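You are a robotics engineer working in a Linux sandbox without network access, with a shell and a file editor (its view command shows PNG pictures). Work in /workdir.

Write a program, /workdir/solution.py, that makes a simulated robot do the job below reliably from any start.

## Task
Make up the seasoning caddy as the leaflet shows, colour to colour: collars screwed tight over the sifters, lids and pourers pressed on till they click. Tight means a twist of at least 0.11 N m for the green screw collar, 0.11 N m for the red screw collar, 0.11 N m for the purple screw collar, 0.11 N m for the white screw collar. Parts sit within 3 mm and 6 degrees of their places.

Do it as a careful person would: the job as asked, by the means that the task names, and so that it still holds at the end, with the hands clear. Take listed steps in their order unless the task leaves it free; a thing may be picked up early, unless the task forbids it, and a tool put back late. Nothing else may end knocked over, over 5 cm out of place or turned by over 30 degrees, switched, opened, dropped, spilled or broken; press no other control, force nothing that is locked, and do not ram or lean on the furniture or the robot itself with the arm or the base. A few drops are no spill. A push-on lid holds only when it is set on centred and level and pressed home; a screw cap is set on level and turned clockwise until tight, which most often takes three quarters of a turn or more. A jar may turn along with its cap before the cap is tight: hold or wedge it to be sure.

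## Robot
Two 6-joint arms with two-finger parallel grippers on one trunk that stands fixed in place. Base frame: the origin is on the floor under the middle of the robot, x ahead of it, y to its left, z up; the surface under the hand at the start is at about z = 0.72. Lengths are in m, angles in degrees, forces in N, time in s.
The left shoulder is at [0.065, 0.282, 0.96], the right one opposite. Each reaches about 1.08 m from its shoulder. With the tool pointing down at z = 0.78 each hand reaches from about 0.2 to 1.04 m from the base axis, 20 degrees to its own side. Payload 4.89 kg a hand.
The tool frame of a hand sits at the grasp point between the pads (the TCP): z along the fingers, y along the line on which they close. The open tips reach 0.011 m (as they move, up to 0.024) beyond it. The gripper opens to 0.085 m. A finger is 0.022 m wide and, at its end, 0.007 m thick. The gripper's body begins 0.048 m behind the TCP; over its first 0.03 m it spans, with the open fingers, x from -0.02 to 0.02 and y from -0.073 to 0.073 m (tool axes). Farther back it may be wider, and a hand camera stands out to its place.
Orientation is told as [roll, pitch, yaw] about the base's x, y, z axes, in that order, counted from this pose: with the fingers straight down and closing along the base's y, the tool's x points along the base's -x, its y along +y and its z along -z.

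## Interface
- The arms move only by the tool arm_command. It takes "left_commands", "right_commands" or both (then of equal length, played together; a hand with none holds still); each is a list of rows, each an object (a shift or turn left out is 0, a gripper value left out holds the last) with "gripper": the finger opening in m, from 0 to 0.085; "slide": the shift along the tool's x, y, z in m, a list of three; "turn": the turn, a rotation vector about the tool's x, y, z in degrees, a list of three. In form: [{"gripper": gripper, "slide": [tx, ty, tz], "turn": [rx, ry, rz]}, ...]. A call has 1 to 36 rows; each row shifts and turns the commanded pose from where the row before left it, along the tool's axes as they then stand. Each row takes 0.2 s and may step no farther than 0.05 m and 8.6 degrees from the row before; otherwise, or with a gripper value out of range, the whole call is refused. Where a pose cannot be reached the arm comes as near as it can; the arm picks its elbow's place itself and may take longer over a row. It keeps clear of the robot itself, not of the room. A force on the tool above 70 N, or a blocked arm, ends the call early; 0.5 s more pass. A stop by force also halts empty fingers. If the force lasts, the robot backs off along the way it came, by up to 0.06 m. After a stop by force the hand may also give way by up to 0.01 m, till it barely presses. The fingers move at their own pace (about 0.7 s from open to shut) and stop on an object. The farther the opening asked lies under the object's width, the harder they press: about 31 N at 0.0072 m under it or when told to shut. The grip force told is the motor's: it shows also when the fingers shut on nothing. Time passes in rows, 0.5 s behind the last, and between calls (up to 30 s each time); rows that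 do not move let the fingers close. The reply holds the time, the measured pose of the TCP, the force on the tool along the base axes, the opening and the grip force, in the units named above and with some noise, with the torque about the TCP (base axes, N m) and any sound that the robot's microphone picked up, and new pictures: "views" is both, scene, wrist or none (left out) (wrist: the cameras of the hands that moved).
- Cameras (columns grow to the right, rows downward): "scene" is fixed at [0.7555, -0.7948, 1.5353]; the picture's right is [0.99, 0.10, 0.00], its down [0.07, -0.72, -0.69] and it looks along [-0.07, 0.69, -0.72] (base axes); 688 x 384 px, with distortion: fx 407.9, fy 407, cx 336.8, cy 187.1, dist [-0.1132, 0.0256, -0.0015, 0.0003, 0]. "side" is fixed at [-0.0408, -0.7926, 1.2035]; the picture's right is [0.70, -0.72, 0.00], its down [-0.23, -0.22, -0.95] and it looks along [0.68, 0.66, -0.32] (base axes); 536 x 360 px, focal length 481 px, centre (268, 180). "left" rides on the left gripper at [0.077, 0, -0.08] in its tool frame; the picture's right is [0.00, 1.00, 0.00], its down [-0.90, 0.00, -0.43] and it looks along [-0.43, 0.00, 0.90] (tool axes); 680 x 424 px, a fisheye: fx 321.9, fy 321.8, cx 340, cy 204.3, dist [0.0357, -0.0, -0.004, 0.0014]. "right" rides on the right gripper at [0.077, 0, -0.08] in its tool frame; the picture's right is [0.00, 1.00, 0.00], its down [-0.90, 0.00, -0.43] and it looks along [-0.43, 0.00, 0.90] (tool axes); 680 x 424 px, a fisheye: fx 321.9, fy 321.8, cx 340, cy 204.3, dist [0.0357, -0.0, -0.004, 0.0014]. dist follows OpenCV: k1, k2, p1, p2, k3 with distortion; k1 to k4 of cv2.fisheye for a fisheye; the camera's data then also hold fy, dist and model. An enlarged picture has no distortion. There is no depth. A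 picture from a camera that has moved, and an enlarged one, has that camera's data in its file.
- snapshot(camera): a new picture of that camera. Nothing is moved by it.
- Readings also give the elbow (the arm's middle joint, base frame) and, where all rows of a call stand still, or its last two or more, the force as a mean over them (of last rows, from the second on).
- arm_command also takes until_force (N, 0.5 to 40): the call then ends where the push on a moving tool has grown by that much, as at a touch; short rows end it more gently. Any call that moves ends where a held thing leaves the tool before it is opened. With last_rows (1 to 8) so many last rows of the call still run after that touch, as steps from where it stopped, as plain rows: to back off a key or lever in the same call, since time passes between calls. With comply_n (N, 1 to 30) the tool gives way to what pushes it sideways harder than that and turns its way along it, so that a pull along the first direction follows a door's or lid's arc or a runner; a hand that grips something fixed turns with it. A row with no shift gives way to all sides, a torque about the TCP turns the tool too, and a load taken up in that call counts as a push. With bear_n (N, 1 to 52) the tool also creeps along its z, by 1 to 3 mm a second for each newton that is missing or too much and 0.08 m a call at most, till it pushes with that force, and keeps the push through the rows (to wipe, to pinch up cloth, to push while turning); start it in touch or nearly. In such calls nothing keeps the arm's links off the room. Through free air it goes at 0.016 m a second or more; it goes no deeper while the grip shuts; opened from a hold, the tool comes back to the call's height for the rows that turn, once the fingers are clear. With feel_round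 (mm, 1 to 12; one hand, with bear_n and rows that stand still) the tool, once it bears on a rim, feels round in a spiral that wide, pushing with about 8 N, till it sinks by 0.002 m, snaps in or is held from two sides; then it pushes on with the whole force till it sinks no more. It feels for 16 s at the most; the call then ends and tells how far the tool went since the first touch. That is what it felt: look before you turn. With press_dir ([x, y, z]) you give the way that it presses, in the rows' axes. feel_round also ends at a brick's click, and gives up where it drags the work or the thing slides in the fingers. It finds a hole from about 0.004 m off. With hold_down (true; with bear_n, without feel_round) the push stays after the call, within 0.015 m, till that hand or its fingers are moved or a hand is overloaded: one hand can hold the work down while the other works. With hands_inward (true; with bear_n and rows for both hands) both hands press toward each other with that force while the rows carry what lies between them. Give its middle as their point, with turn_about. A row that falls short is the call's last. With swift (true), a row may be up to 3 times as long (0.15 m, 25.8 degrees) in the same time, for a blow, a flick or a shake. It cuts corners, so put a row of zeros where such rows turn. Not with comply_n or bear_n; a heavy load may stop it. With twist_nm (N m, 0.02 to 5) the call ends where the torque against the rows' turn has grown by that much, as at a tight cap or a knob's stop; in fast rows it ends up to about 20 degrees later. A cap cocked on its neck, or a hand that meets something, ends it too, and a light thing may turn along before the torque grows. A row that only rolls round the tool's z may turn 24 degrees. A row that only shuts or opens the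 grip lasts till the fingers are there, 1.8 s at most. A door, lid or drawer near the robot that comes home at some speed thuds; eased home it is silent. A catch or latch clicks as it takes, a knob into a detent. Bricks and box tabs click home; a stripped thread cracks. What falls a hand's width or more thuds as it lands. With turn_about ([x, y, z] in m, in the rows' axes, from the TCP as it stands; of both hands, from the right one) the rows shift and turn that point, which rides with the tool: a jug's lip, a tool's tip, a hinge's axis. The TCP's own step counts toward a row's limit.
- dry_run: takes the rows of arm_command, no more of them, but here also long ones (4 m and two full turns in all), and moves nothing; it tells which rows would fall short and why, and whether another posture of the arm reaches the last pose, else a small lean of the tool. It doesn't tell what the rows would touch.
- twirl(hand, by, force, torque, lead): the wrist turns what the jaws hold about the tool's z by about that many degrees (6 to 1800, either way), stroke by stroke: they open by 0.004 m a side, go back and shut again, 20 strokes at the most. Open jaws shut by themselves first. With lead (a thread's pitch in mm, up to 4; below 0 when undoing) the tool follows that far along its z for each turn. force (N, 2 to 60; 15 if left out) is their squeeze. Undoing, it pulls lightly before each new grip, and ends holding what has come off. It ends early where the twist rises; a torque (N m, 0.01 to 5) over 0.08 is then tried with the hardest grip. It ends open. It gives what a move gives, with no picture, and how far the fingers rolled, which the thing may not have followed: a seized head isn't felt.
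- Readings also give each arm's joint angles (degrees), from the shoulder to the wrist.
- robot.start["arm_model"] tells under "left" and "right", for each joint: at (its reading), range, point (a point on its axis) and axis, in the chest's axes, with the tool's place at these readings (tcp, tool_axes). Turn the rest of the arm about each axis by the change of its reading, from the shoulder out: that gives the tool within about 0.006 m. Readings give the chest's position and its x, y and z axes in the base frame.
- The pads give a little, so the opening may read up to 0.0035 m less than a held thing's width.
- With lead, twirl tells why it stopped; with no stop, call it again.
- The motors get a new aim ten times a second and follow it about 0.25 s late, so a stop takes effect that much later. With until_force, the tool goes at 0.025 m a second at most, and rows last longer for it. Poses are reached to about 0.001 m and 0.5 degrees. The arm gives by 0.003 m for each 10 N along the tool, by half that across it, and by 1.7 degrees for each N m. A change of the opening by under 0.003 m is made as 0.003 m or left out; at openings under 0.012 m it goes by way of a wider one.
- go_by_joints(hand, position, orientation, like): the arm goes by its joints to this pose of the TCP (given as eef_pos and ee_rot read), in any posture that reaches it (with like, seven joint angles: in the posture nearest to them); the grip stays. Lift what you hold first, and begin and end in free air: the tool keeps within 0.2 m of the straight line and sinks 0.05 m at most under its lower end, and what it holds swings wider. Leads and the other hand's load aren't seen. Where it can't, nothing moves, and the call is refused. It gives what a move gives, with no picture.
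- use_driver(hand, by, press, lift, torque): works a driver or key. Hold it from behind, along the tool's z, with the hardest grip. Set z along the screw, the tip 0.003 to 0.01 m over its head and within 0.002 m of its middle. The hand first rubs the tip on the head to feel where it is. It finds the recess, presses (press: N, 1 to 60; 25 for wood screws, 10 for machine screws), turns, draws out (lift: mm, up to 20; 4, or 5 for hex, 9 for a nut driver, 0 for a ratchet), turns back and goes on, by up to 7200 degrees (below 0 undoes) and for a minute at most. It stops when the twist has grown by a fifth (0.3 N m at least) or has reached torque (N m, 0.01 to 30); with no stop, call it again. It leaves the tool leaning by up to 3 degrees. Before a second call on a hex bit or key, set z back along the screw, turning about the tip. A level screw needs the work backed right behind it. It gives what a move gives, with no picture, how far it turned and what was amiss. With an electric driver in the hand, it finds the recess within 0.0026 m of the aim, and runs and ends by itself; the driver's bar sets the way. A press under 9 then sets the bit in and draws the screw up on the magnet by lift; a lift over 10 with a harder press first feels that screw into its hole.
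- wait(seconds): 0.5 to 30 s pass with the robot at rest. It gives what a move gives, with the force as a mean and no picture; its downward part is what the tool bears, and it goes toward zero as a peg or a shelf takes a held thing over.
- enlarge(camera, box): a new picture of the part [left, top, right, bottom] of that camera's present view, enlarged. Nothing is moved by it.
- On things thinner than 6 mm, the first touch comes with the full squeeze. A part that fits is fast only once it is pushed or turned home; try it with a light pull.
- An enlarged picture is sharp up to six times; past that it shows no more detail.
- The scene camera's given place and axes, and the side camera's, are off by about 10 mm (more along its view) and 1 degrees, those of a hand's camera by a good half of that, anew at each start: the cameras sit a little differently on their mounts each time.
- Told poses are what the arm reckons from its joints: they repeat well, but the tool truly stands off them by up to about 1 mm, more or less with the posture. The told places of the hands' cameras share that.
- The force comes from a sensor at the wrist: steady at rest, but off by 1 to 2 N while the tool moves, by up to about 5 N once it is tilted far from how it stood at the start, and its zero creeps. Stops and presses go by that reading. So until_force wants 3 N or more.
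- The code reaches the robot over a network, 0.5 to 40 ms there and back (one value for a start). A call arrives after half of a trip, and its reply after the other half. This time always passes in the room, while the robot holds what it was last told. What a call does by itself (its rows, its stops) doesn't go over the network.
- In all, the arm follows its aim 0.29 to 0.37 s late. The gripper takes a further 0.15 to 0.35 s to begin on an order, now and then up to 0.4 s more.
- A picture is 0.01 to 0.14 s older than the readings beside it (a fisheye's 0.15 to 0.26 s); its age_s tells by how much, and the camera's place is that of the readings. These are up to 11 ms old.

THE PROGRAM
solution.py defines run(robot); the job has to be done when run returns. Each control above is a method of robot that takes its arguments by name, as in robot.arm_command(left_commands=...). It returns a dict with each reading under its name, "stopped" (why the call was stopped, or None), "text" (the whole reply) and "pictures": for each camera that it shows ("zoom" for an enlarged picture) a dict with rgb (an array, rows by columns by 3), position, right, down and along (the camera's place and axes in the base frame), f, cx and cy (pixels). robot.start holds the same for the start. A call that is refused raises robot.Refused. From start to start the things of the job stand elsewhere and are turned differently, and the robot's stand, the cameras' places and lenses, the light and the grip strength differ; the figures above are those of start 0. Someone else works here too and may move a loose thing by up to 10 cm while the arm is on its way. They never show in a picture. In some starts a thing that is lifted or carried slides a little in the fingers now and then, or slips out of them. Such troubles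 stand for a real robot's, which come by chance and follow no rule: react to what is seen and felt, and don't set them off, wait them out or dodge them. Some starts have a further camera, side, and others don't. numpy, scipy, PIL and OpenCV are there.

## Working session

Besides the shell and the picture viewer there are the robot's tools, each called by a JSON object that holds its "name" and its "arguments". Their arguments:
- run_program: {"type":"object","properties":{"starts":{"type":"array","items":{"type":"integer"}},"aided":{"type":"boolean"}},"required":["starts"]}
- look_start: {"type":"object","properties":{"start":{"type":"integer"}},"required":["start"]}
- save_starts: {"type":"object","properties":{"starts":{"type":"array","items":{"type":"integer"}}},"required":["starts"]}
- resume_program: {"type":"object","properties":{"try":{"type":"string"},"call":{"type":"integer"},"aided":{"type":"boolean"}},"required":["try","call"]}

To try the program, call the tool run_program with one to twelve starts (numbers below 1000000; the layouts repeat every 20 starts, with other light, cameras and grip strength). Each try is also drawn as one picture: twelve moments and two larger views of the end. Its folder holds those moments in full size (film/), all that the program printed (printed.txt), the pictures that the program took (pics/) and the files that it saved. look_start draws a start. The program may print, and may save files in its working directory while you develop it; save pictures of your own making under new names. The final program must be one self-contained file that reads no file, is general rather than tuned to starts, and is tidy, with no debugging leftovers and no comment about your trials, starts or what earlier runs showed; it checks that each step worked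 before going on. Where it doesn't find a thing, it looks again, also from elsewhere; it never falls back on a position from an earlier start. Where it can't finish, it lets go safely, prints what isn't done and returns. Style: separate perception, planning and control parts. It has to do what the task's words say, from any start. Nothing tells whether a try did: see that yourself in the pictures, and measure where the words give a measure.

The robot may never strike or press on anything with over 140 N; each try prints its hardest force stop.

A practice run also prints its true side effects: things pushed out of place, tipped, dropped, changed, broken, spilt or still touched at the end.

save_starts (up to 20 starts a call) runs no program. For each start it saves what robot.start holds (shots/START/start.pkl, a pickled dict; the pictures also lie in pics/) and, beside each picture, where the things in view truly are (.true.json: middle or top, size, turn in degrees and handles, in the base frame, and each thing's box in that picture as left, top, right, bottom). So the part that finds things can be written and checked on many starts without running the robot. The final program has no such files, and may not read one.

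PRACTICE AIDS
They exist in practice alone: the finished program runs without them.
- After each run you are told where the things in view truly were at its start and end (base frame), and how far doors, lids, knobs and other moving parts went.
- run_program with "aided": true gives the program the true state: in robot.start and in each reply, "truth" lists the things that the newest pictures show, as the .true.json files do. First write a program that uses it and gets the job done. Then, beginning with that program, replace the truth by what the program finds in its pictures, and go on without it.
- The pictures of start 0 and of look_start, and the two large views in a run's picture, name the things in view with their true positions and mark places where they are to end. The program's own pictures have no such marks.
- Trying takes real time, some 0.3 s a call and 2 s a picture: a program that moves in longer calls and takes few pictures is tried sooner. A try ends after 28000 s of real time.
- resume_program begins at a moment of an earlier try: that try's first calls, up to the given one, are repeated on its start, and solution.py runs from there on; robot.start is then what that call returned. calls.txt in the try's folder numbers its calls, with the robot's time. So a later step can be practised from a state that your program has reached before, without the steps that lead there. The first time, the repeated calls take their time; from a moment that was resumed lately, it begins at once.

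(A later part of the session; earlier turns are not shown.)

```bash
cd /workdir; cat src/75_handle.py src/80_seat.py src/90_job.py; cat dev/hook.py; cat dev/e11.py
```

```text
# ======================================================================================================================
# The job: picking up and putting down
# ======================================================================================================================

def take(cell, arm, thing, grasp):
    """Looks at the part from close by, lowers the open fingers round it, grips it and lifts it a little."""
    grip = grasp.inverse() @ thing.pose
    above = UP * (thing.outline()[:, 2].max() + HOVER - grasp.p[2])
    arm.set_opening(clear_opening(thing))
    cell.travel(arm, grasp.shifted(above))
    confirm(cell.scene, arm, thing)
    grasp = thing.pose @ grip.inverse()
    arm.move(grasp.shifted(above - UP * 0.02))
    if arm.feel_toward(grasp, 5):
        raise Missing(thing)
    confirm(cell.scene, arm, thing)
    arm.move(thing.pose @ grip.inverse())
    arm.close_on(thing)
    cell.scene.loose.remove(thing)
    arm.rise(arm.pose.p[2] + 0.015)
    check_hold(arm)


def resting_place(cell, arm, pitch):
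    """The tool pose that sets the held part on a free spot, pitched by this much and handy for the worker; or None."""
    scene, part, worker = cell.scene, arm.held, cell.worker
    attitude = part.at(arm.pose.nudged((0, 0, 0, 0, pitch, 0)) @ part.pose).settled()

    def handy(thing):
        if scene.clearance(thing.outline()) < 0.012:
            return False
        if thing.attitude == UPRIGHT or thing.attitude not in thing.shape.attitudes:
            return True
        return any(roomiest(scene, worker.chain, grasps[::3], open_hand(thing), None)
                   for grasps, _ in rolling_grasps(thing))

    for spot in free_spots(scene, {arm.chain, worker.chain}):
        rests = [part.resting(spot, turn("z", angle) @ attitude) for angle in np.radians(np.arange(0, 360, 20))]
        tool = cell.choose(arm, [rest.pose @ part.pose.inverse() for rest in rests if handy(rest)], open_hand(part))
        if tool:
            return tool
    return None


def put_down(cell, arm, pitch=0.0):
    """Sets the held part on the table, pitched by this much if there is room for that."""
    scene, part = cell.scene, arm.held
    tool = resting_place(cell, arm, pitch) or resting_place(cell, arm, 0.0)
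    if tool is None:
        raise Setback(f"no room to put the {part} down")
    rest = tool @ part.pose
    cell.travel(arm, tool.shifted(UP * 0.04))
    if seen_in_hand(arm):
        tool = rest @ part.pose.inverse()
    arm.move(tool.shifted(UP * 0.02))
    arm.feel_toward(tool.shifted(-UP * 0.004), 4, row=0.003)
    if not arm.gripping() or arm.pose.p[2] > tool.p[2] + 0.015:
        raise Setback(f"the {part} did not come down on the table")
    part = part.resting(arm.release().middle[:2], rest.R)
    scene.take_in([part])
    arm.rise_over(part)
    if part.attitude not in part.shape.attitudes:
        look_round(cell, part)


def bring(cell, thing):
    """Moves a part a step nearer to standing where the worker can take it from straight above."""
    arms = sorted(cell.arms, key=lambda arm: level_gap(arm.chain.base, thing.middle))
    for ways, arm in itertools.product(ways_to_bring(thing), arms):
        for grasps, pitch in ways:
            grasp = cell.choose(arm, grasps, open_hand(thing), thing.middle)
            if grasp:
                take(cell, arm, thing, grasp)
                if not pitch:
                    cell.scene.unhandy.append(thing.middle)
                put_down(cell, arm, pitch)
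                return
    raise Missing(thing)


def pick_up(cell, kind, colour):
    """Ends with the part for this place held upright in the worker's hand."""
    for _ in range(6):
        thing = find(cell, kind, colour)
        grasps = standing_grasps(thing, 0) if thing.attitude == UPRIGHT else []
        grasp = cell.choose(cell.worker, grasps, open_hand(thing), thing.middle)
        if grasp:
            take(cell, cell.worker, thing, grasp)
            return
        bring(cell, thing)
    raise Setback(f"the {thing} cannot be brought within reach")


# ======================================================================================================================
# The job: putting the parts in their places
# ======================================================================================================================

TIGHTENING_TORQUE = 0.25  # N m; a good margin over the twist that counts as tight
TWIRL_OPENING = 0.07
PRESSING_FORCE = 35
CLICK = re.compile("snap|click")
LANDINGS = {  # the force of the first touch in its place, and how high over its seat a part may stand then
    "jar": (6, 0.008), "cruet": (6, 0.008), "sifter": (4, 0.002), "collar": (4, THREAD_TRAVEL + 0.003),
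    "lid": (4, 0.0035), "pourer": (4, 0.008)}
RETOUCHES = [np.zeros(3)] + [0.0007 * turn("z", angle)[:, 0] for angle in np.radians((0, 180, 60, 240, 120, 300))]
PRESSING_OPENINGS = {"collar": 0.029, "lid": 0.016, "pourer": 0.014}  # puts the fingertips on the part's flat top


def screwing_hand():
    """Points over the room that the hand sweeps as it screws."""
    points = hand_points(TWIRL_OPENING)
    return np.concatenate([points @ turn("z", angle).T for angle in np.radians((-90, -45, 0, 45, 90))])


def line_up(cell, colour):
    """Brings the held part level and exactly over its place, just short of touching. Returns the pose to end in."""
    arm, scene = cell.worker, cell.scene
    part = arm.held
    goal = scene.place_of(part.kind, colour)
    options = [goal.nudged((0, 0, 0, 0, 0, angle)) @ part.pose.inverse() for angle in fitting_turns(part)]
    tool = cell.choose(arm, options, screwing_hand() if part.kind == "collar" else open_hand(part), goal.p)
    if tool is None:
        raise BadHold(f"no room to set the {part} in its place")
    turned = goal.inverse() @ tool @ part.pose
    rim = TABLE + CADDY_HEIGHT
    if part.kind in BASE_OF:
        rim = scene.seated_thing(BASE_OF[part.kind], colour).outline()[:, 2].max()

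    def tool_at(foot):
        end = scene.place_of(part.kind, colour) @ turned
        return end.shifted(UP * (foot - end.p[2])) @ part.pose.inverse()

    cell.travel(arm, tool_at(max(rim + HOVER, CARRY_HEIGHT + 0.005)))
    track_caddy(scene, arm)
    arm.move(tool_at(rim + HOVER))
    check_hold(arm)
    if part.kind in BASE_OF and not measure_seated(scene, arm, BASE_OF[part.kind], colour):
        cell.done.discard((BASE_OF[part.kind], colour))
        raise BadHold(f"the place for the {part} is not seen clearly")
    arm.move(tool_at(rim + 0.007), pace=0.5)
    check_hold(arm)
    arm.move(tool_at(rim + 0.004))
    return tool_at(scene.place_of(part.kind, colour).p[2])


def lower_into(arm, end):
    """Lowers the held part until it rests in its place. Where it meets the rim, it is tried a hair to the side."""
    force, highest = LANDINGS[arm.held.kind]
    rise = UP * (arm.aim.p[2] - end.p[2])
    for aside in RETOUCHES:
        arm.move(end.shifted(aside + rise))
        if not (arm.feel_toward(end.shifted(aside - UP * 0.004), force, row=0.002) and arm.gripping()):
            break
        if arm.pose.p[2] - end.p[2] < highest:
            return
    raise Setback(f"the {arm.held} did not go into its place")


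def set_on(cell, colour):
    """Sets the held part on its place, presses it if it is to click, and lets go of it."""
    arm, scene = cell.worker, cell.scene
    kind = arm.held.kind
    end = line_up(cell, colour)
    arm.heard = ""
    lower_into(arm, end)
    scene.seat(kind, colour, arm.load()[0].pose)
    if kind in ("lid", "pourer"):
        arm.feel_toward(arm.aim.shifted(-UP * 0.013), 15, row=0.001)
    part = arm.release()
    if kind != "collar":
        arm.rise_over(part)


def over_seated(cell, kind, colour, body, twist):
    """A tool pose with which to come down on the middle of a seated part's top."""
    thing = cell.scene.seated_thing(kind, colour)
    top = thing.pose.p + UP * (thing.length + fingertip(0.02))
    poses = [hand_pose(top, yaw) for yaw in np.radians(np.arange(0, 360, 20))]
    ranked = roomiest(cell.scene, cell.worker.chain, poses, body, top, twist)
    if not ranked:
        raise Setback(f"no room over the {thing}")
    return ranked[0]


def hover_over(cell, kind, colour, twist):
    arm = cell.worker
    cell.travel(arm, over_seated(cell, kind, colour, arm.body(), twist).shifted(UP * 0.07))
    track_caddy(cell.scene, arm)


def check_seated(cell, kind, colour):
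    """Makes sure by eye that a part is in its place, from other sides too if the first look does not show it."""
    for twist in (None, *np.radians((80, -80, 0))):
        if twist is not None:
            hover_over(cell, kind, colour, twist)
        if measure_seated(cell.scene, cell.worker, kind, colour):
            return
    thing = cell.scene.seated_thing(kind, colour)
    del cell.scene.seated[kind, colour]
    raise Missing(thing)


def press_top(cell, kind, colour, force):
    """Presses on a seated part with the fingertips. Returns how far its top stands above where it should."""
    arm = cell.worker
    opening = PRESSING_OPENINGS[kind]
    tool = over_seated(cell, kind, colour, hand_points(opening), arm.twist)
    tool = tool.shifted(UP * (fingertip(opening) - fingertip(0.02)))
    arm.set_opening(opening)
    arm.move(tool.shifted(UP * (arm.pose.p[2] - tool.p[2])))
    arm.move(tool.shifted(UP * 0.014))
    if not arm.feel_toward(tool.shifted(-UP * 0.005), 4, row=0.002):
        raise Setback(f"the {colour} {kind} is not under the fingers")
    if force > 4:
        arm.feel_toward(tool.shifted(-UP * 0.022), force, row=0.001)
    proud = arm.pose.p[2] - tool.p[2]
    arm.rise(tool.p[2] + 0.05)
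    return proud


def press_home(cell, kind, colour):
    """Presses a lid or pourer harder, with the fingertips, if it has not clicked yet."""
    arm = cell.worker
    check_seated(cell, kind, colour)
    if not CLICK.search(arm.heard):
        proud = press_top(cell, kind, colour, PRESSING_FORCE)
        if not CLICK.search(arm.heard) and proud > 0.0005:
            cell.scene.loosen(kind, colour)
            raise Setback(f"the {colour} {kind} did not click")


def round_collar(cell, colour, raised):
    """Brings the open fingers down round a seated collar, upright and with room to screw. Returns the collar."""
    arm = cell.worker
    collar = cell.scene.seated_thing("collar", colour)
    collar.pose = collar.pose.shifted(UP * raised)
    grasps = roomiest(cell.scene, arm.chain, standing_grasps(collar, 0), screwing_hand(), collar.middle, arm.twist)
    if not grasps:
        raise Setback(f"no room for the fingers round the {collar}")
    arm.set_opening(clear_opening(collar))
    arm.move(grasps[0].shifted(UP * (arm.pose.p[2] - grasps[0].p[2])))
    if arm.feel_toward(grasps[0], 5):
        raise Setback(f"the fingers do not go round the {collar}")
    return collar


def square_up(cell, colour):
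    """Turns a jar back by its collar where tightening has left it askew in its pocket."""
    arm = cell.worker
    for _ in range(3):
        skew = jar_skew(cell.scene, arm, colour)
        if skew is None or abs(skew) < np.radians(2):
            return
        arm.close_on(round_collar(cell, colour, 0.0))
        arm.move(Pose(arm.aim.p, turn("z", -skew) @ arm.aim.R), pace=0.1)
        arm.rise_over(arm.release())


def screw_tight(cell, kind, colour):
    """Screws a collar down until the twist is reached and it sits at full depth; else unscrews it for a fresh start."""
    arm = cell.worker
    proud = THREAD_TRAVEL
    for _ in range(3):
        collar = round_collar(cell, colour, proud)
        tight = arm.twirl(1260, TIGHTENING_TORQUE)
        arm.rise_over(collar)
        proud = press_top(cell, kind, colour, 4)
        if tight and proud < 0.0015:
            check_seated(cell, kind, colour)
            square_up(cell, colour)
            return
    round_collar(cell, colour, proud)
    arm.twirl(-1080, 4 * TIGHTENING_TORQUE)
    arm.set_opening(TWIRL_OPENING)
    cell.scene.loosen(kind, colour)
    raise Setback(f"the {colour} collar did not screw down")


FINISHING = {"jar": check_seated, "sifter": check_seated, "collar": screw_tight,
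             "lid": press_home, "cruet": check_seated, "pourer": press_home}


# ======================================================================================================================
# The job: its steps in order, and what to do when one fails
# ======================================================================================================================

PLACES = [(kind, colour) for kind in STEPS for colour in SHAPES["jar" if kind == "sifter" else kind].colours]
ATTEMPT_TWISTS = np.radians((0, 0, 60, -60, 30, -30, 100, -100))


def recover(cell, setback, kind, colour):
    """Frees the hands where need be, and gets what is known of the scene in line with what is there."""
    scene, doubtful = cell.scene, []
    if isinstance(setback, Missing):
        scene.write_off(setback.thing)
        doubtful.append(setback.thing)
    for arm in cell.arms:
        if arm.held and not arm.gripping():
            part = arm.release()
            doubtful.append(part)
            if part.kind == kind and level_gap(part.middle, scene.place_of(kind, colour).p) < 0.005:
                scene.seat(kind, colour, part.pose)
                scene.loosen(kind, colour)
    if isinstance(setback, CaddyMoved):
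        find_caddy(cell)
    for arm in cell.arms:
        ready = arm is cell.worker and arm.held and arm.held.kind == kind and arm.held.pose.R[2, 2] < -0.97
        if arm.held and (isinstance(setback, BadHold) or not ready):
            put_down(cell, arm)
    for thing in doubtful:
        look_round(cell, thing)


def work_on(cell, kind, colour):
    """Takes the part for a place from wherever it has got to until it is fast there."""
    if (kind, colour) in cell.scene.seated:
        hover_over(cell, kind, colour, cell.twist)
    else:
        if cell.worker.held is None:
            pick_up(cell, kind, colour)
        set_on(cell, colour)
    FINISHING[kind](cell, kind, colour)
    cell.done.add((kind, colour))


def still_to_do(cell):
    return [place for place in PLACES if place not in cell.done]


def assemble(cell):
    """Works on the first place that is not done, again and again; each place gets so many attempts."""
    twists = {place: list(ATTEMPT_TWISTS) for place in PLACES}
    setback = None
    while still_to_do(cell):
        place = still_to_do(cell)[0]
        if not twists[place]:
            raise Stuck(f"every attempt at the {place[1]} place's {place[0]} has failed")
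        cell.twist = twists[place].pop(0)
        try:
            if setback:
                recover(cell, setback, *place)
            work_on(cell, *place)
            setback = None
        except Setback as trouble:
            setback = trouble
            print(f"Trying again: {setback}.")


def empty_hand(cell, arm):
    """Puts down what an arm still holds: on a free spot, or failing that on whatever is under it."""
    try:
        if arm.held and arm.gripping():
            put_down(cell, arm)
    except Setback:
        for part in arm.load():
            arm.feel_toward(arm.aim.shifted(UP * (TABLE - part.outline()[:, 2].min())), 4)
    if arm.held:
        arm.release()


def withdraw(cell):
    """Takes both hands out of the way, empty."""
    for arm in cell.arms:
        try:
            empty_hand(cell, arm)
            cell.park(arm)
        except Setback as trouble:
            print(f"The {arm.hand} arm could not withdraw: {trouble}.")


def run(robot):
    cell = Cell(robot)
    try:
        first_survey(cell)
        assemble(cell)
    except Stuck as trouble:
        print(f"Giving up: {trouble}.")
    withdraw(cell)
    left = ", ".join(f"{kind} ({colour})" for kind, colour in still_to_do(cell))
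    print(f"Not done: {left}." if left else "The caddy is made up.")


# ---- dev hook
import pickle, time, sys, traceback, os
LOG = []
np.set_printoptions(suppress=True, linewidth=200)
def mm(v): return (np.asarray(v) * 1000).round(1).tolist()
def deg(R): return Rotation.from_matrix(R).as_rotvec(degrees=True).round(1).tolist()
_OUT = open('trace.txt', 'w')
def tr(*a): print(*a, file=_OUT, flush=True)
_pic = Arm.picture
def _picture(self, box):
    v = _pic(self, box)
    f = sys._getframe(2)
    LOG.append(dict(tag=f.f_code.co_name, hand=self.hand, jpg=cv2.imencode('.jpg', v.rgb, [1, 96])[1], f=v.focus, c=v.centre,
                    told=(v.told.p, v.told.R), tool=(v.tool.p, v.tool.R), opening=v.opening, err=self.mount_error, t=self.readings['time_s']))
    return v
Arm.picture = _picture
_call = Arm.call
def _c(self, name, **k):
    r = _call(self, name, **k)
    extra = [t for t in r['text'].split('\n') if not t.startswith(('left_', 'right_', 'chest', 'time_s')) and 'joints allow' not in t]
    opts = {a: b for a, b in k.items() if not a.endswith('_commands')}
    if extra or (opts and list(opts) != ['until_force']):
        tr('   ', r['time_s'], name, opts, mm(self.pose.p), 'F', r[self.hand + '_force'], 'T', r[self.hand + '_ft_torque'], 'w', r[self.hand + '_gripper_width'], [e.replace('the force on the tool changed by as much as was asked','UF').split('; the commanded pose')[0][:400] for e in extra])
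    return r
Arm.call = _c
def _wrap(name, show):
    f = globals()[name]
    def g(*a, **k):
        r = f(*a, **k)
        if sys._getframe(1).f_code.co_name not in ('detect',): show(r, *a, **k)
        return r
    globals()[name] = g
def _note(kind, pose): LOG[-1].setdefault('fit', []).append((kind, pose.p, pose.R))
def _s1(r, thing, views, *a): _note(thing.kind, r.pose); tr(' pic', len(LOG) - 1, 'table', thing, mm(r.pose.p), 'd', mm(r.pose.p - thing.pose.p)[:2], deg(r.pose.R @ thing.pose.R.T)[2], 'q', round(r.score, 2))
def _s2(r, thing, view, *a, **k): _note(thing.kind, r.pose); tr(' pic', len(LOG) - 1, 'top', thing, mm(r.pose.p), 'd', mm(r.pose.p - thing.pose.p)[:2], deg(r.pose.R @ thing.pose.R.T)[2], 'q', round(r.score, 2))
def _s3(r, thing, view): grip = thing.pose; _note(thing.kind, view.tool @ r[0]); tr(' pic', len(LOG) - 1, 'hand', thing, mm(r[0].p), 'd', mm(r[0].p - grip.p), deg(r[0].R @ grip.R.T), 'q', round(r[1], 2), 'w', view.opening)
def _s4(r, views, guess): _note('caddy', r[0]); tr(' pic', len(LOG) - 1, 'caddy', mm(r[0].p)[:2], 'd', mm(r[0].p - guess.p)[:2], deg(r[0].R @ guess.R.T)[2], 'q', round(r[1], 2))
def _s5(r, *a): tr('calibrate', mm(r[0][:3]), np.degrees(r[0][3:]).round(2), mm(r[1].p), round(np.degrees(r[1].yaw), 2), 'q', round(r[2], 2))
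_wrap('fit_on_table', _s1); _wrap('fit_seated', _s2); _wrap('fit_in_hand', _s3); _wrap('fit_caddy', _s4); _wrap('exact_mount', _s5); _wrap('find_leaflet', lambda r, *a: tr('leaflet', mm(r[0].p), round(np.degrees(r[0].yaw), 1), 'q', round(r[1], 2)))
def dump(): pickle.dump(LOG, open('views.pkl', 'wb'))
def truth(job, word=''):
    r = job.worker.robot.snapshot(camera='scene')
    for t in r.get('truth', []):
        if word in t['name']: tr('  TRUE', t['name'], mm(t['centre']), t['yaw'], t['tilt'], mm(t['foot_top_z']))
def save_state(job, name):
    """For resume_program: prints the number of calls by the time."""
    S = dict(arms=[{k: v for k, v in a.__dict__.items() if k not in ('robot', 'readings')} for a in job.arms],
             job={k: v for k, v in job.__dict__.items() if k not in ('arms', 'worker')}, worker=job.worker.hand)
    def plain(o):
        if isinstance(o, (Pose, Thing, Scene, Kinematics, Plan)): return ('@', type(o).__name__, plain(o.__dict__))
        if isinstance(o, dict): return {k: plain(v) for k, v in o.items()}
        if isinstance(o, list): return [plain(v) for v in o]
        if isinstance(o, tuple): return tuple(plain(v) for v in o)
        return o
    pickle.dump(plain(S), open(name + '.pkl', 'wb')); tr('STATE', name, job.worker.readings['time_s'])
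def load_state(robot, path):
    def back(o):
        if isinstance(o, tuple) and len(o) == 3 and isinstance(o[0], str) and o[0] == '@':
            x = object.__new__(globals()[o[1]]); x.__dict__.update(back(o[2])); return x
        if isinstance(o, dict): return {k: back(v) for k, v in o.items()}
        if isinstance(o, list): return [back(v) for v in o]
        if isinstance(o, tuple): return tuple(back(v) for v in o)
        return o
    S = back(pickle.load(open(path, 'rb'))); job = object.__new__(Cell); job.__dict__.update(S['job']); job.arms = []
    readings = dict(robot.wait(seconds=0.5))
    for d in S['arms']:
        a = object.__new__(Arm); a.__dict__.update(d); a.robot = robot; a.readings = readings; a.aim = a.pose; a.heard = ''; job.arms.append(a)
    job.__dict__.setdefault('done', set(job.scene.seated))
    job.arms.sort(key=lambda a: a.hand != S['worker'])
    return job
def _step(name):
    f = globals()[name]
    def g(cell, *a, **k):
        tr('#', cell.worker.readings['time_s'], name, *[x.hand if isinstance(x, Arm) else (mm(x.p), round(np.degrees(x.yaw)), 'lean', round(np.degrees(np.arcsin(x.R[2, 0])))) if isinstance(x, Pose) else mm(x) if isinstance(x, np.ndarray) and x.ndim == 1 else '' if isinstance(x, np.ndarray) else x for x in a])
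        r = f(cell, *a, **k)
        if name in ('first_survey', 'survey_again', 'look_round'): tr('  loose', len(cell.scene.loose), [f"{t}{('','(l)','(o)')[t.attitude]} {t.middle[0]:.3f} {t.middle[1]:.3f} {t.score:.2f}" for t in cell.scene.loose])
        if name == 'press_top': tr('  proud', mm(r))
        if name == 'work_on' and a[1] in ('green', 'yellow') or name == 'first_survey': save_state(cell, 's_' + (a[0] if a else 'survey'))
        return r
    globals()[name] = g
for _n in ('work_on', 'take', 'put_down', 'recover', 'look_round', 'survey_again', 'first_survey', 'find_caddy', 'press_top', 'hover_over', 'square_up', 'withdraw'): _step(_n)
_run = run
def run(robot):
    try: _run(robot)
    except Exception: traceback.print_exc()
    dump()
def go_on(robot, path):
    try:
        cell = load_state(robot, '/workdir/runs/' + path)
        assemble(cell)
        withdraw(cell)
    except Exception: traceback.print_exc()
    dump()
_recover = recover
def recover(cell, setback, *a):
    n = len(LOG); pic = cell.worker.robot.enlarge(camera='scene', box=[150, 40, 560, 384])['pictures']['zoom']['rgb']
    cv2.imwrite(f'rec_{n}.jpg', pic[..., ::-1]); dump()
    return _recover(cell, setback, *a)
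# end inspection: close pictures, and in some starts the torque at which each collar comes undone
_withdraw = withdraw
def withdraw(cell):
    try:
        arm, scene = cell.worker, cell.scene
        if not still_to_do(cell):
            ims = []
            for tw in (60, -120):
                for twist in (tw, tw + 40, tw - 40):
                    yaw = arm.chain.bearing(scene.caddy.p) + np.radians(twist)
                    spot = hand_pose(scene.caddy.p + UP * 0.24 + turn('z', yaw) @ (-0.06, 0, 0), yaw)
                    if scene.room_for(arm.chain, [spot], arm.body()) > 0.02:
                        cell.travel(arm, spot); pts = caddy_edges().placed(scene.caddy).points
                        ims.append(arm.look(np.concatenate([pts, pts + UP * 0.1])).rgb); break
            cv2.imwrite('end.jpg', np.hstack(ims)[..., ::-1])
            if int(scene.caddy.p[0] * 1e4) % 4 == 0:
                for colour in SHAKER_COLOURS:
                    hover_over(cell, 'collar', colour, 0); arm.close_on(round_collar(cell, colour, 0.0)); T = []
                    for _ in range(9):
                        r = arm.send([{'turn': [0, 0, -3]}, {}, {}]); T.append(r[arm.hand + '_ft_torque'][2])
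                    arm.aim = arm.pose; print('undo', colour, T); arm.rise_over(arm.release())
    except Exception: traceback.print_exc()
    _withdraw(cell)
```

```bash
cd /workdir; cat runs/028_start56/printed.txt | head -30; grep -n "work_on cruet" runs/028_start56/trace.txt | head -20; n=$(grep -n "work_on cruet" runs/028_start56/trace.txt | head -1 | cut -d: -f1); sed -n "$n,+90p" runs/028_start56/trace.txt | cut -c1-260
```

```text
Trying again: the brown cruet did not go into its place.
Trying again: the brown cruet did not go into its place.
Trying again: the brown cruet did not go into its place.
Trying again: the brown cruet did not go into its place.
Trying again: the brown cruet did not go into its place.
Trying again: the brown cruet did not come down on the table.
Trying again: the brown cruet did not go into its place.
Trying again: the brown cruet did not go into its place.
Giving up: every attempt at the brown place's cruet has failed.
Not done: cruet (brown), cruet (yellow), pourer (brown), pourer (yellow).
233:# 1246.4 work_on cruet brown
249:# 1300.3 work_on cruet brown
261:# 1332.8 work_on cruet brown
273:# 1366.3 work_on cruet brown
285:# 1409.6 work_on cruet brown
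301:# 1468.5 work_on cruet brown
313:# 1506.8 work_on cruet brown
# 1246.4 work_on cruet brown
# 1246.4 take right brown cruet ([650.1, -422.6, 803.5], -14, 'lean', 0)
 pic 174 table brown cruet [650.9, -422.6, 720.0] d [0.8, 0.0] -0.6 q 0.89
 pic 175 table brown cruet [651.1, -423.0, 720.0] d [0.2, -0.4] 0.0 q 0.85
 pic 176 hand brown cruet [-1.4, 0.5, 78.1] d [-0.8, 0.5, -5.4] [-0.4, -0.2, -0.8] q 0.48 w 0.0483
 pic 177 caddy [539.6, -231.8] d [-0.1, 0.3] 0.1 q 0.98
 pic 178 hand brown cruet [-3.4, 0.3, 73.4] d [-2.0, -0.1, -4.7] [0.1, -2.4, 0.2] q 0.47 w 0.0483
 pic 179 hand brown cruet [2.9, -0.9, 72.2] d [6.3, -1.2, -1.2] [0.3, 5.1, 0.1] q 0.49 w 0.048
    1283.7 arm_command {'until_force': 6} [579.7, -232.4, 829.3] F [1.6, -0.7, -1.8] T [-0.15, -0.04, 0.04] w 0.048 ['stopped in row 5 (right hand): UF']
    1286.5 arm_command {'until_force': 6} [579.5, -232.0, 829.3] F [0.4, 0.4, -2.3] T [-0.1, -0.05, 0.0] w 0.048 ['stopped in row 6 (right hand): UF']
    1289.3 arm_command {'until_force': 6} [580.0, -231.7, 829.5] F [1.4, 0.8, -1.2] T [-0.11, -0.15, 0.02] w 0.048 ['stopped in row 6 (right hand): UF']
    1292.2 arm_command {'until_force': 6} [579.5, -232.2, 829.6] F [1.5, 0.9, -1.6] T [-0.16, -0.15, 0.04] w 0.048 ['stopped in row 6 (right hand): UF']
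    1294.9 arm_command {'until_force': 6} [579.5, -233.4, 829.5] F [1.0, -0.2, -2.4] T [-0.05, -0.13, 0.0] w 0.048 ['stopped in row 6 (right hand): UF']
    1297.5 arm_command {'until_force': 6} [579.0, -231.7, 830.2] F [3.0, 0.4, -3.9] T [-0.08, -0.26, 0.06] w 0.048 ['stopped in row 5 (right hand): UF']
    1300.3 arm_command {'until_force': 6} [579.5, -233.1, 829.3] F [1.0, 0.5, -1.9] T [-0.1, -0.02, 0.02] w 0.048 ['stopped in row 6 (right hand): UF']
# 1300.3 recover the brown cruet did not go into its place cruet brown
# 1300.3 work_on cruet brown
 pic 180 caddy [539.6, -232.0] d [-0.0, -0.2] -0.1 q 0.99
 pic 181 hand brown cruet [0.2, 0.1, 71.9] d [-2.6, 1.0, -0.3] [0.1, -1.1, 0.4] q 0.51 w 0.048
 pic 182 hand brown cruet [6.1, -0.8, 74.3] d [5.8, -0.9, 2.4] [0.3, 5.1, 0.2] q 0.5 w 0.048
    1315.2 arm_command {'until_force': 6} [579.4, -234.6, 829.4] F [0.7, -1.0, -1.0] T [-0.25, 0.11, 0.02] w 0.048 ['stopped in row 6 (right hand): UF']
    1318.2 arm_command {'until_force': 6} [580.6, -234.1, 829.4] F [0.3, 0.4, -1.9] T [-0.08, 0.05, 0.0] w 0.048 ['stopped in row 7 (right hand): UF']
    1321.1 arm_command {'until_force': 6} [579.5, -234.4, 829.0] F [0.0, 0.9, -1.3] T [-0.21, 0.0, 0.01] w 0.048 ['stopped in row 7 (right hand): UF']
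    1324.1 arm_command {'until_force': 6} [580.2, -234.5, 829.0] F [-0.5, 0.6, -2.0] T [-0.1, -0.05, -0.01] w 0.048 ['stopped in row 7 (right hand): UF']
    1326.9 arm_command {'until_force': 6} [579.9, -235.2, 829.4] F [0.1, 1.1, -1.4] T [-0.19, 0.05, 0.03] w 0.048 ['stopped in row 6 (right hand): UF']
    1329.8 arm_command {'until_force': 6} [579.3, -234.1, 828.9] F [0.1, 0.8, -1.1] T [-0.15, 0.08, 0.0] w 0.048 ['stopped in row 7 (right hand): UF']
    1332.8 arm_command {'until_force': 6} [580.4, -235.3, 829.4] F [0.1, 1.1, -2.1] T [-0.21, 0.03, 0.02] w 0.048 ['stopped in row 7 (right hand): UF']
# 1332.8 recover the brown cruet did not go into its place cruet brown
# 1332.8 work_on cruet brown
 pic 183 caddy [539.7, -232.1] d [0.1, -0.0] 0.0 q 0.98
 pic 184 hand brown cruet [3.1, -0.4, 74.3] d [-3.0, 0.4, -0.0] [0.2, -2.5, 0.4] q 0.48 w 0.048
 pic 185 hand brown cruet [10.9, -1.3, 75.4] d [7.9, -1.0, 1.2] [0.8, 8.3, 0.2] q 0.48 w 0.048
    1348.0 arm_command {'until_force': 6} [581.1, -237.4, 829.5] F [0.5, 0.7, -2.2] T [-0.2, 0.1, 0.03] w 0.048 ['stopped in row 7 (right hand): UF']
    1351.1 arm_command {'until_force': 6} [581.4, -237.3, 829.5] F [0.6, 0.3, -1.7] T [-0.09, 0.1, 0.05] w 0.048 ['stopped in row 7 (right hand): UF']
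    1354.0 arm_command {'until_force': 6} [580.5, -238.1, 829.1] F [0.7, 0.4, -1.8] T [-0.1, 0.08, 0.02] w 0.048 ['stopped in row 6 (right hand): UF']
    1357.0 arm_command {'until_force': 6} [581.0, -237.0, 829.1] F [-0.3, 0.6, -0.9] T [-0.16, -0.03, -0.02] w 0.048 ['stopped in row 7 (right hand): UF']
    1360.1 arm_command {'until_force': 6} [580.7, -238.0, 829.1] F [2.1, 0.3, -1.4] T [-0.12, -0.03, -0.01] w 0.048 ['stopped in row 7 (right hand): UF']
    1363.2 arm_command {'until_force': 6} [580.5, -237.0, 829.2] F [2.1, -0.1, -2.0] T [-0.1, -0.13, -0.03] w 0.048 ['stopped in row 7 (right hand): UF']
    1366.3 arm_command {'until_force': 6} [581.1, -238.4, 829.5] F [1.1, 0.9, -1.9] T [-0.17, -0.01, -0.02] w 0.048 ['stopped in row 7 (right hand): UF']
# 1366.3 recover the brown cruet did not go into its place cruet brown
# 1366.3 work_on cruet brown
 pic 186 caddy [539.8, -231.7] d [0.1, 0.4] -0.0 q 0.93
 pic 187 hand brown cruet [8.4, -0.5, 76.8] d [-2.5, 0.9, 1.4] [-0.7, -3.2, -0.2] q 0.55 w 0.048
 pic 188 hand brown cruet [8.3, -0.4, 76.8] d [-0.1, 0.0, 0.0] [-0.0, -0.0, -0.2] q 0.52 w 0.048
    1390.1 arm_command {'until_force': 6} [580.9, -227.4, 829.1] F [-0.8, -0.2, -1.9] T [-0.04, -0.12, 0.03] w 0.048 ['stopped in row 8 (right hand): UF']
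    1393.2 arm_command {'until_force': 6} [582.0, -227.8, 828.8] F [-0.7, -0.6, -2.4] T [0.0, -0.11, 0.02] w 0.048 ['stopped in row 8 (right hand): UF']
    1396.6 arm_command {'until_force': 6} [579.5, -227.9, 829.2] F [-1.1, 0.0, -2.4] T [-0.01, -0.13, 0.04] w 0.048 ['stopped in row 9 (right hand): UF']
    1399.9 arm_command {'until_force': 6} [580.7, -227.8, 829.2] F [-1.0, 0.2, -2.5] T [-0.04, -0.13, 0.03] w 0.048 ['stopped in row 8 (right hand): UF']
    1403.1 arm_command {'until_force': 6} [580.8, -228.5, 829.0] F [-0.4, 0.2, -2.3] T [-0.03, -0.04, 0.04] w 0.048 ['stopped in row 8 (right hand): UF']
    1406.4 arm_command {'until_force': 6} [580.3, -228.1, 828.9] F [-0.9, 0.8, -2.2] T [-0.06, -0.07, 0.02] w 0.048 ['stopped in row 9 (right hand): UF']
    1409.6 arm_command {'until_force': 6} [581.3, -228.8, 828.8] F [-0.6, 0.0, -1.9] T [-0.01, -0.06, 0.02] w 0.048 ['stopped in row 8 (right hand): UF']
# 1409.6 recover the brown cruet did not go into its place cruet brown
# 1409.6 work_on cruet brown
 pic 189 caddy [539.7, -232.0] d [-0.1, -0.3] 0.0 q 0.99
 pic 190 hand brown cruet [5.9, -0.4, 74.7] d [-2.4, 0.1, -2.1] [-0.1, -2.3, 0.5] q 0.5 w 0.048
 pic 191 hand brown cruet [14.2, -1.3, 75.3] d [8.2, -1.0, 0.5] [0.8, 8.8, 0.2] q 0.44 w 0.048
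    1434.7 arm_command {'until_force': 6} [580.5, -238.3, 829.4] F [0.4, 0.6, -1.8] T [-0.21, 0.06, 0.01] w 0.048 ['stopped in row 7 (right hand): UF']
    1437.7 arm_command {'until_force': 6} [581.2, -239.0, 829.4] F [0.6, 0.0, -1.0] T [-0.33, 0.04, -0.01] w 0.048 ['stopped in row 7 (right hand): UF']
    1440.7 arm_command {'until_force': 6} [579.9, -238.7, 829.0] F [1.2, 0.4, -1.5] T [-0.11, 0.02, 0.02] w 0.048 ['stopped in row 7 (right hand): UF']
    1443.8 arm_command {'until_force': 6} [580.8, -238.2, 829.2] F [0.0, 0.8, -1.5] T [-0.17, 0.01, 0.0] w 0.048 ['stopped in row 7 (right hand): UF']
    1446.8 arm_command {'until_force': 6} [580.3, -239.3, 829.1] F [1.2, 0.9, -1.9] T [-0.16, 0.02, 0.03] w 0.048 ['stopped in row 7 (right hand): UF']
    1449.8 arm_command {'until_force': 6} [580.2, -238.8, 829.0] F [0.9, 0.3, -1.9] T [-0.08, -0.09, -0.03] w 0.048 ['stopped in row 7 (right hand): UF']
    1452.8 arm_command {'until_force': 6} [580.6, -239.6, 829.3] F [0.1, 0.9, -1.7] T [-0.17, -0.04, 0.0] w 0.048 ['stopped in row 7 (right hand): UF']
# 1452.8 recover the brown cruet did not go into its place cruet brown
# 1452.8 put_down right
 pic 192 hand brown cruet [11.8, -1.2, 78.7] d [-2.3, 0.1, 3.5] [-0.3, -1.9, -0.4] q 0.45 w 0.048
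    1468.5 arm_command {'until_force': 4} [538.1, 49.0, 818.5] F [-0.7, 0.5, -1.6] T [-0.05, -0.07, -0.01] w 0.048 ['stopped in row 3 (right hand): UF']
# 1468.5 recover the brown cruet did not come down on the table cruet brown
# 1468.5 work_on cruet brown
 pic 193 caddy [539.7, -231.8] d [0.1, 0.1] -0.0 q 0.97
 pic 194 hand brown cruet [12.7, -0.7, 75.3] d [0.9, 0.5, -3.4] [-0.1, -0.4, -0.1] q 0.53 w 0.048
 pic 195 hand brown cruet [12.7, -0.8, 75.3] d [-0.0, -0.0, 0.0] [0.0, -0.0, 0.0] q 0.51 w 0.048
    1487.6 arm_command {'until_force': 6} [580.8, -236.7, 828.8] F [0.2, 1.5, -0.4] T [0.01, 0.05, 0.01] w 0.048 ['stopped in row 7 (right hand): UF']
    1490.8 arm_command {'until_force': 6} [581.8, -237.6, 828.7] F [0.9, 2.2, -0.8] T [0.01, 0.1, 0.03] w 0.048 ['stopped in row 8 (right hand): UF']
    1494.0 arm_command {'until_force': 6} [579.6, -237.0, 828.8] F [1.3, 1.6, -1.0] T [0.13, 0.04, 0.01] w 0.048 ['stopped in row 8 (right hand): UF']
    1497.2 arm_command {'until_force': 6} [581.6, -237.1, 828.9] F [1.0, 0.7, -0.9] T [-0.1, 0.13, 0.05] w 0.048 ['stopped in row 8 (right hand): UF']
    1500.4 arm_command {'until_force': 6} [580.9, -237.2, 829.1] F [0.5, 0.7, -2.0] T [-0.1, 0.07, 0.03] w 0.048 ['stopped in row 8 (right hand): UF']
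    1503.6 arm_command {'until_force': 6} [579.5, -236.7, 828.5] F [1.2, 1.1, -1.5] T [-0.18, 0.09, 0.03] w 0.048 ['stopped in row 8 (right hand): UF']
    1506.8 arm_command {'until_force': 6} [581.8, -237.3, 829.0] F [0.5, 1.5, -0.8] T [-0.18, 0.09, 0.0] w 0.048 ['stopped in row 8 (right hand): UF']
# 1506.8 recover the brown cruet did not go into its place cruet brown
# 1506.8 work_on cruet brown
 pic 196 caddy [539.7, -231.9] d [-0.1, -0.1] -0.0 q 0.92
 pic 197 hand brown cruet [12.5, -0.8, 75.3] d [-0.2, -0.0, 0.0] [-0.0, -0.0, 0.1] q 0.52 w 0.048
 pic 198 hand brown cruet [11.8, -0.6, 76.0] d [-0.8, 0.2, 0.7] [-0.2, -0.8, -0.1] q 0.54 w 0.048
    1532.0 arm_command {'until_force': 6} [580.3, -227.5, 829.0] F [-0.7, -0.3, -1.9] T [-0.26, -0.05, 0.01] w 0.048 ['stopped in row 8 (right hand): UF']
    1535.1 arm_command {'until_force': 6} [581.5, -227.2, 828.8] F [-1.6, 0.3, -2.1] T [-0.09, -0.13, 0.04] w 0.048 ['stopped in row 8 (right hand): UF']
    1538.4 arm_command {'until_force': 6} [580.1, -227.4, 829.0] F [-1.5, 1.2, -2.6] T [-0.2, -0.22, 0.06] w 0.048 ['stopped in row 8 (right hand): UF']
    1541.5 arm_command {'until_force': 6} [580.9, -227.3, 828.9] F [-0.9, 0.4, -1.7] T [-0.08, -0.15, 0.05] w 0.048 ['stopped in row 8 (right hand): UF']
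    1544.7 arm_command {'until_force': 6} [580.1, -227.5, 828.9] F [-1.7, 0.7, -1.6] T [-0.04, -0.19, 0.05] w 0.048 ['stopped in row 8 (right hand): UF']
    1547.8 arm_command {'until_force': 6} [580.0, -227.0, 828.9] F [-1.1, -0.3, -1.7] T [-0.14, -0.16, 0.03] w 0.048 ['stopped in row 7 (right hand): UF']
    1551.1 arm_command {'until_force': 6} [581.2, -227.8, 828.8] F [-1.4, 0.6, -2.6] T [-0.08, -0.2, 0.07] w 0.048 ['stopped in row 8 (right hand): UF']
```

```bash
cd /workdir; export PYTHONPATH=$PYTHONPATH:dev; cat dev/pick.py; python3 dev/pick.py 3 560 028_start56:175,176,178,179,182,185; grep -h "hand .* cruet" runs/028_start*/trace.txt runs/027_start*/trace.txt | grep -v "start56" | awk '{print $(NF-2)}' | sort -n | uniq -c
```

```text
# pick.py cols size RUN:idx,idx ...: pictures of several runs with the fitted edges
from st import *
ims=[];tags=[]
for spec in sys.argv[3:]:
    run,idx=spec.split(':'); L,get=views('runs/'+run)
    for i in idx.split(','):
        raw=i.endswith('r'); i=int(i.rstrip('r')); v=get(i); im=v.rgb.copy()
        for kind,p,R in ([] if raw else L[i].get('fit',[])):
            im=overlay(v,caddy_edges().placed(Pose(p,R)) if kind=='caddy' else part_edges(kind,Pose(p,R),v),im)
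        ims.append(im); tags.append(f"{run[-2:]} {i} {L[i]['tag']}")
mont(ims,int(sys.argv[1]),int(sys.argv[2]),'v/a.png',tags)
      1 0.4
      1 0.44
      1 0.45
      1 0.47
      3 0.48
      1 0.49
      2 0.5
      2 0.51
      2 0.52
      1 0.53
      1 0.54
      1 0.55
      3 0.67
      2 0.7
      1 0.71
      1 0.72
      1 0.73
      3 0.74
      2 0.75
      5 0.76
      2 0.77
      6 0.78
      6 0.79
      7 0.8
     10 0.81
     12 0.82
      7 0.83
      8 0.84
      7 0.85
      4 0.86
      5 0.87
      9 0.88
      3 0.89
      1 0.9
      5 0.91
      1 0.92
      1 0.93
      1 0.94
      2 0.95
      1 0.97
```

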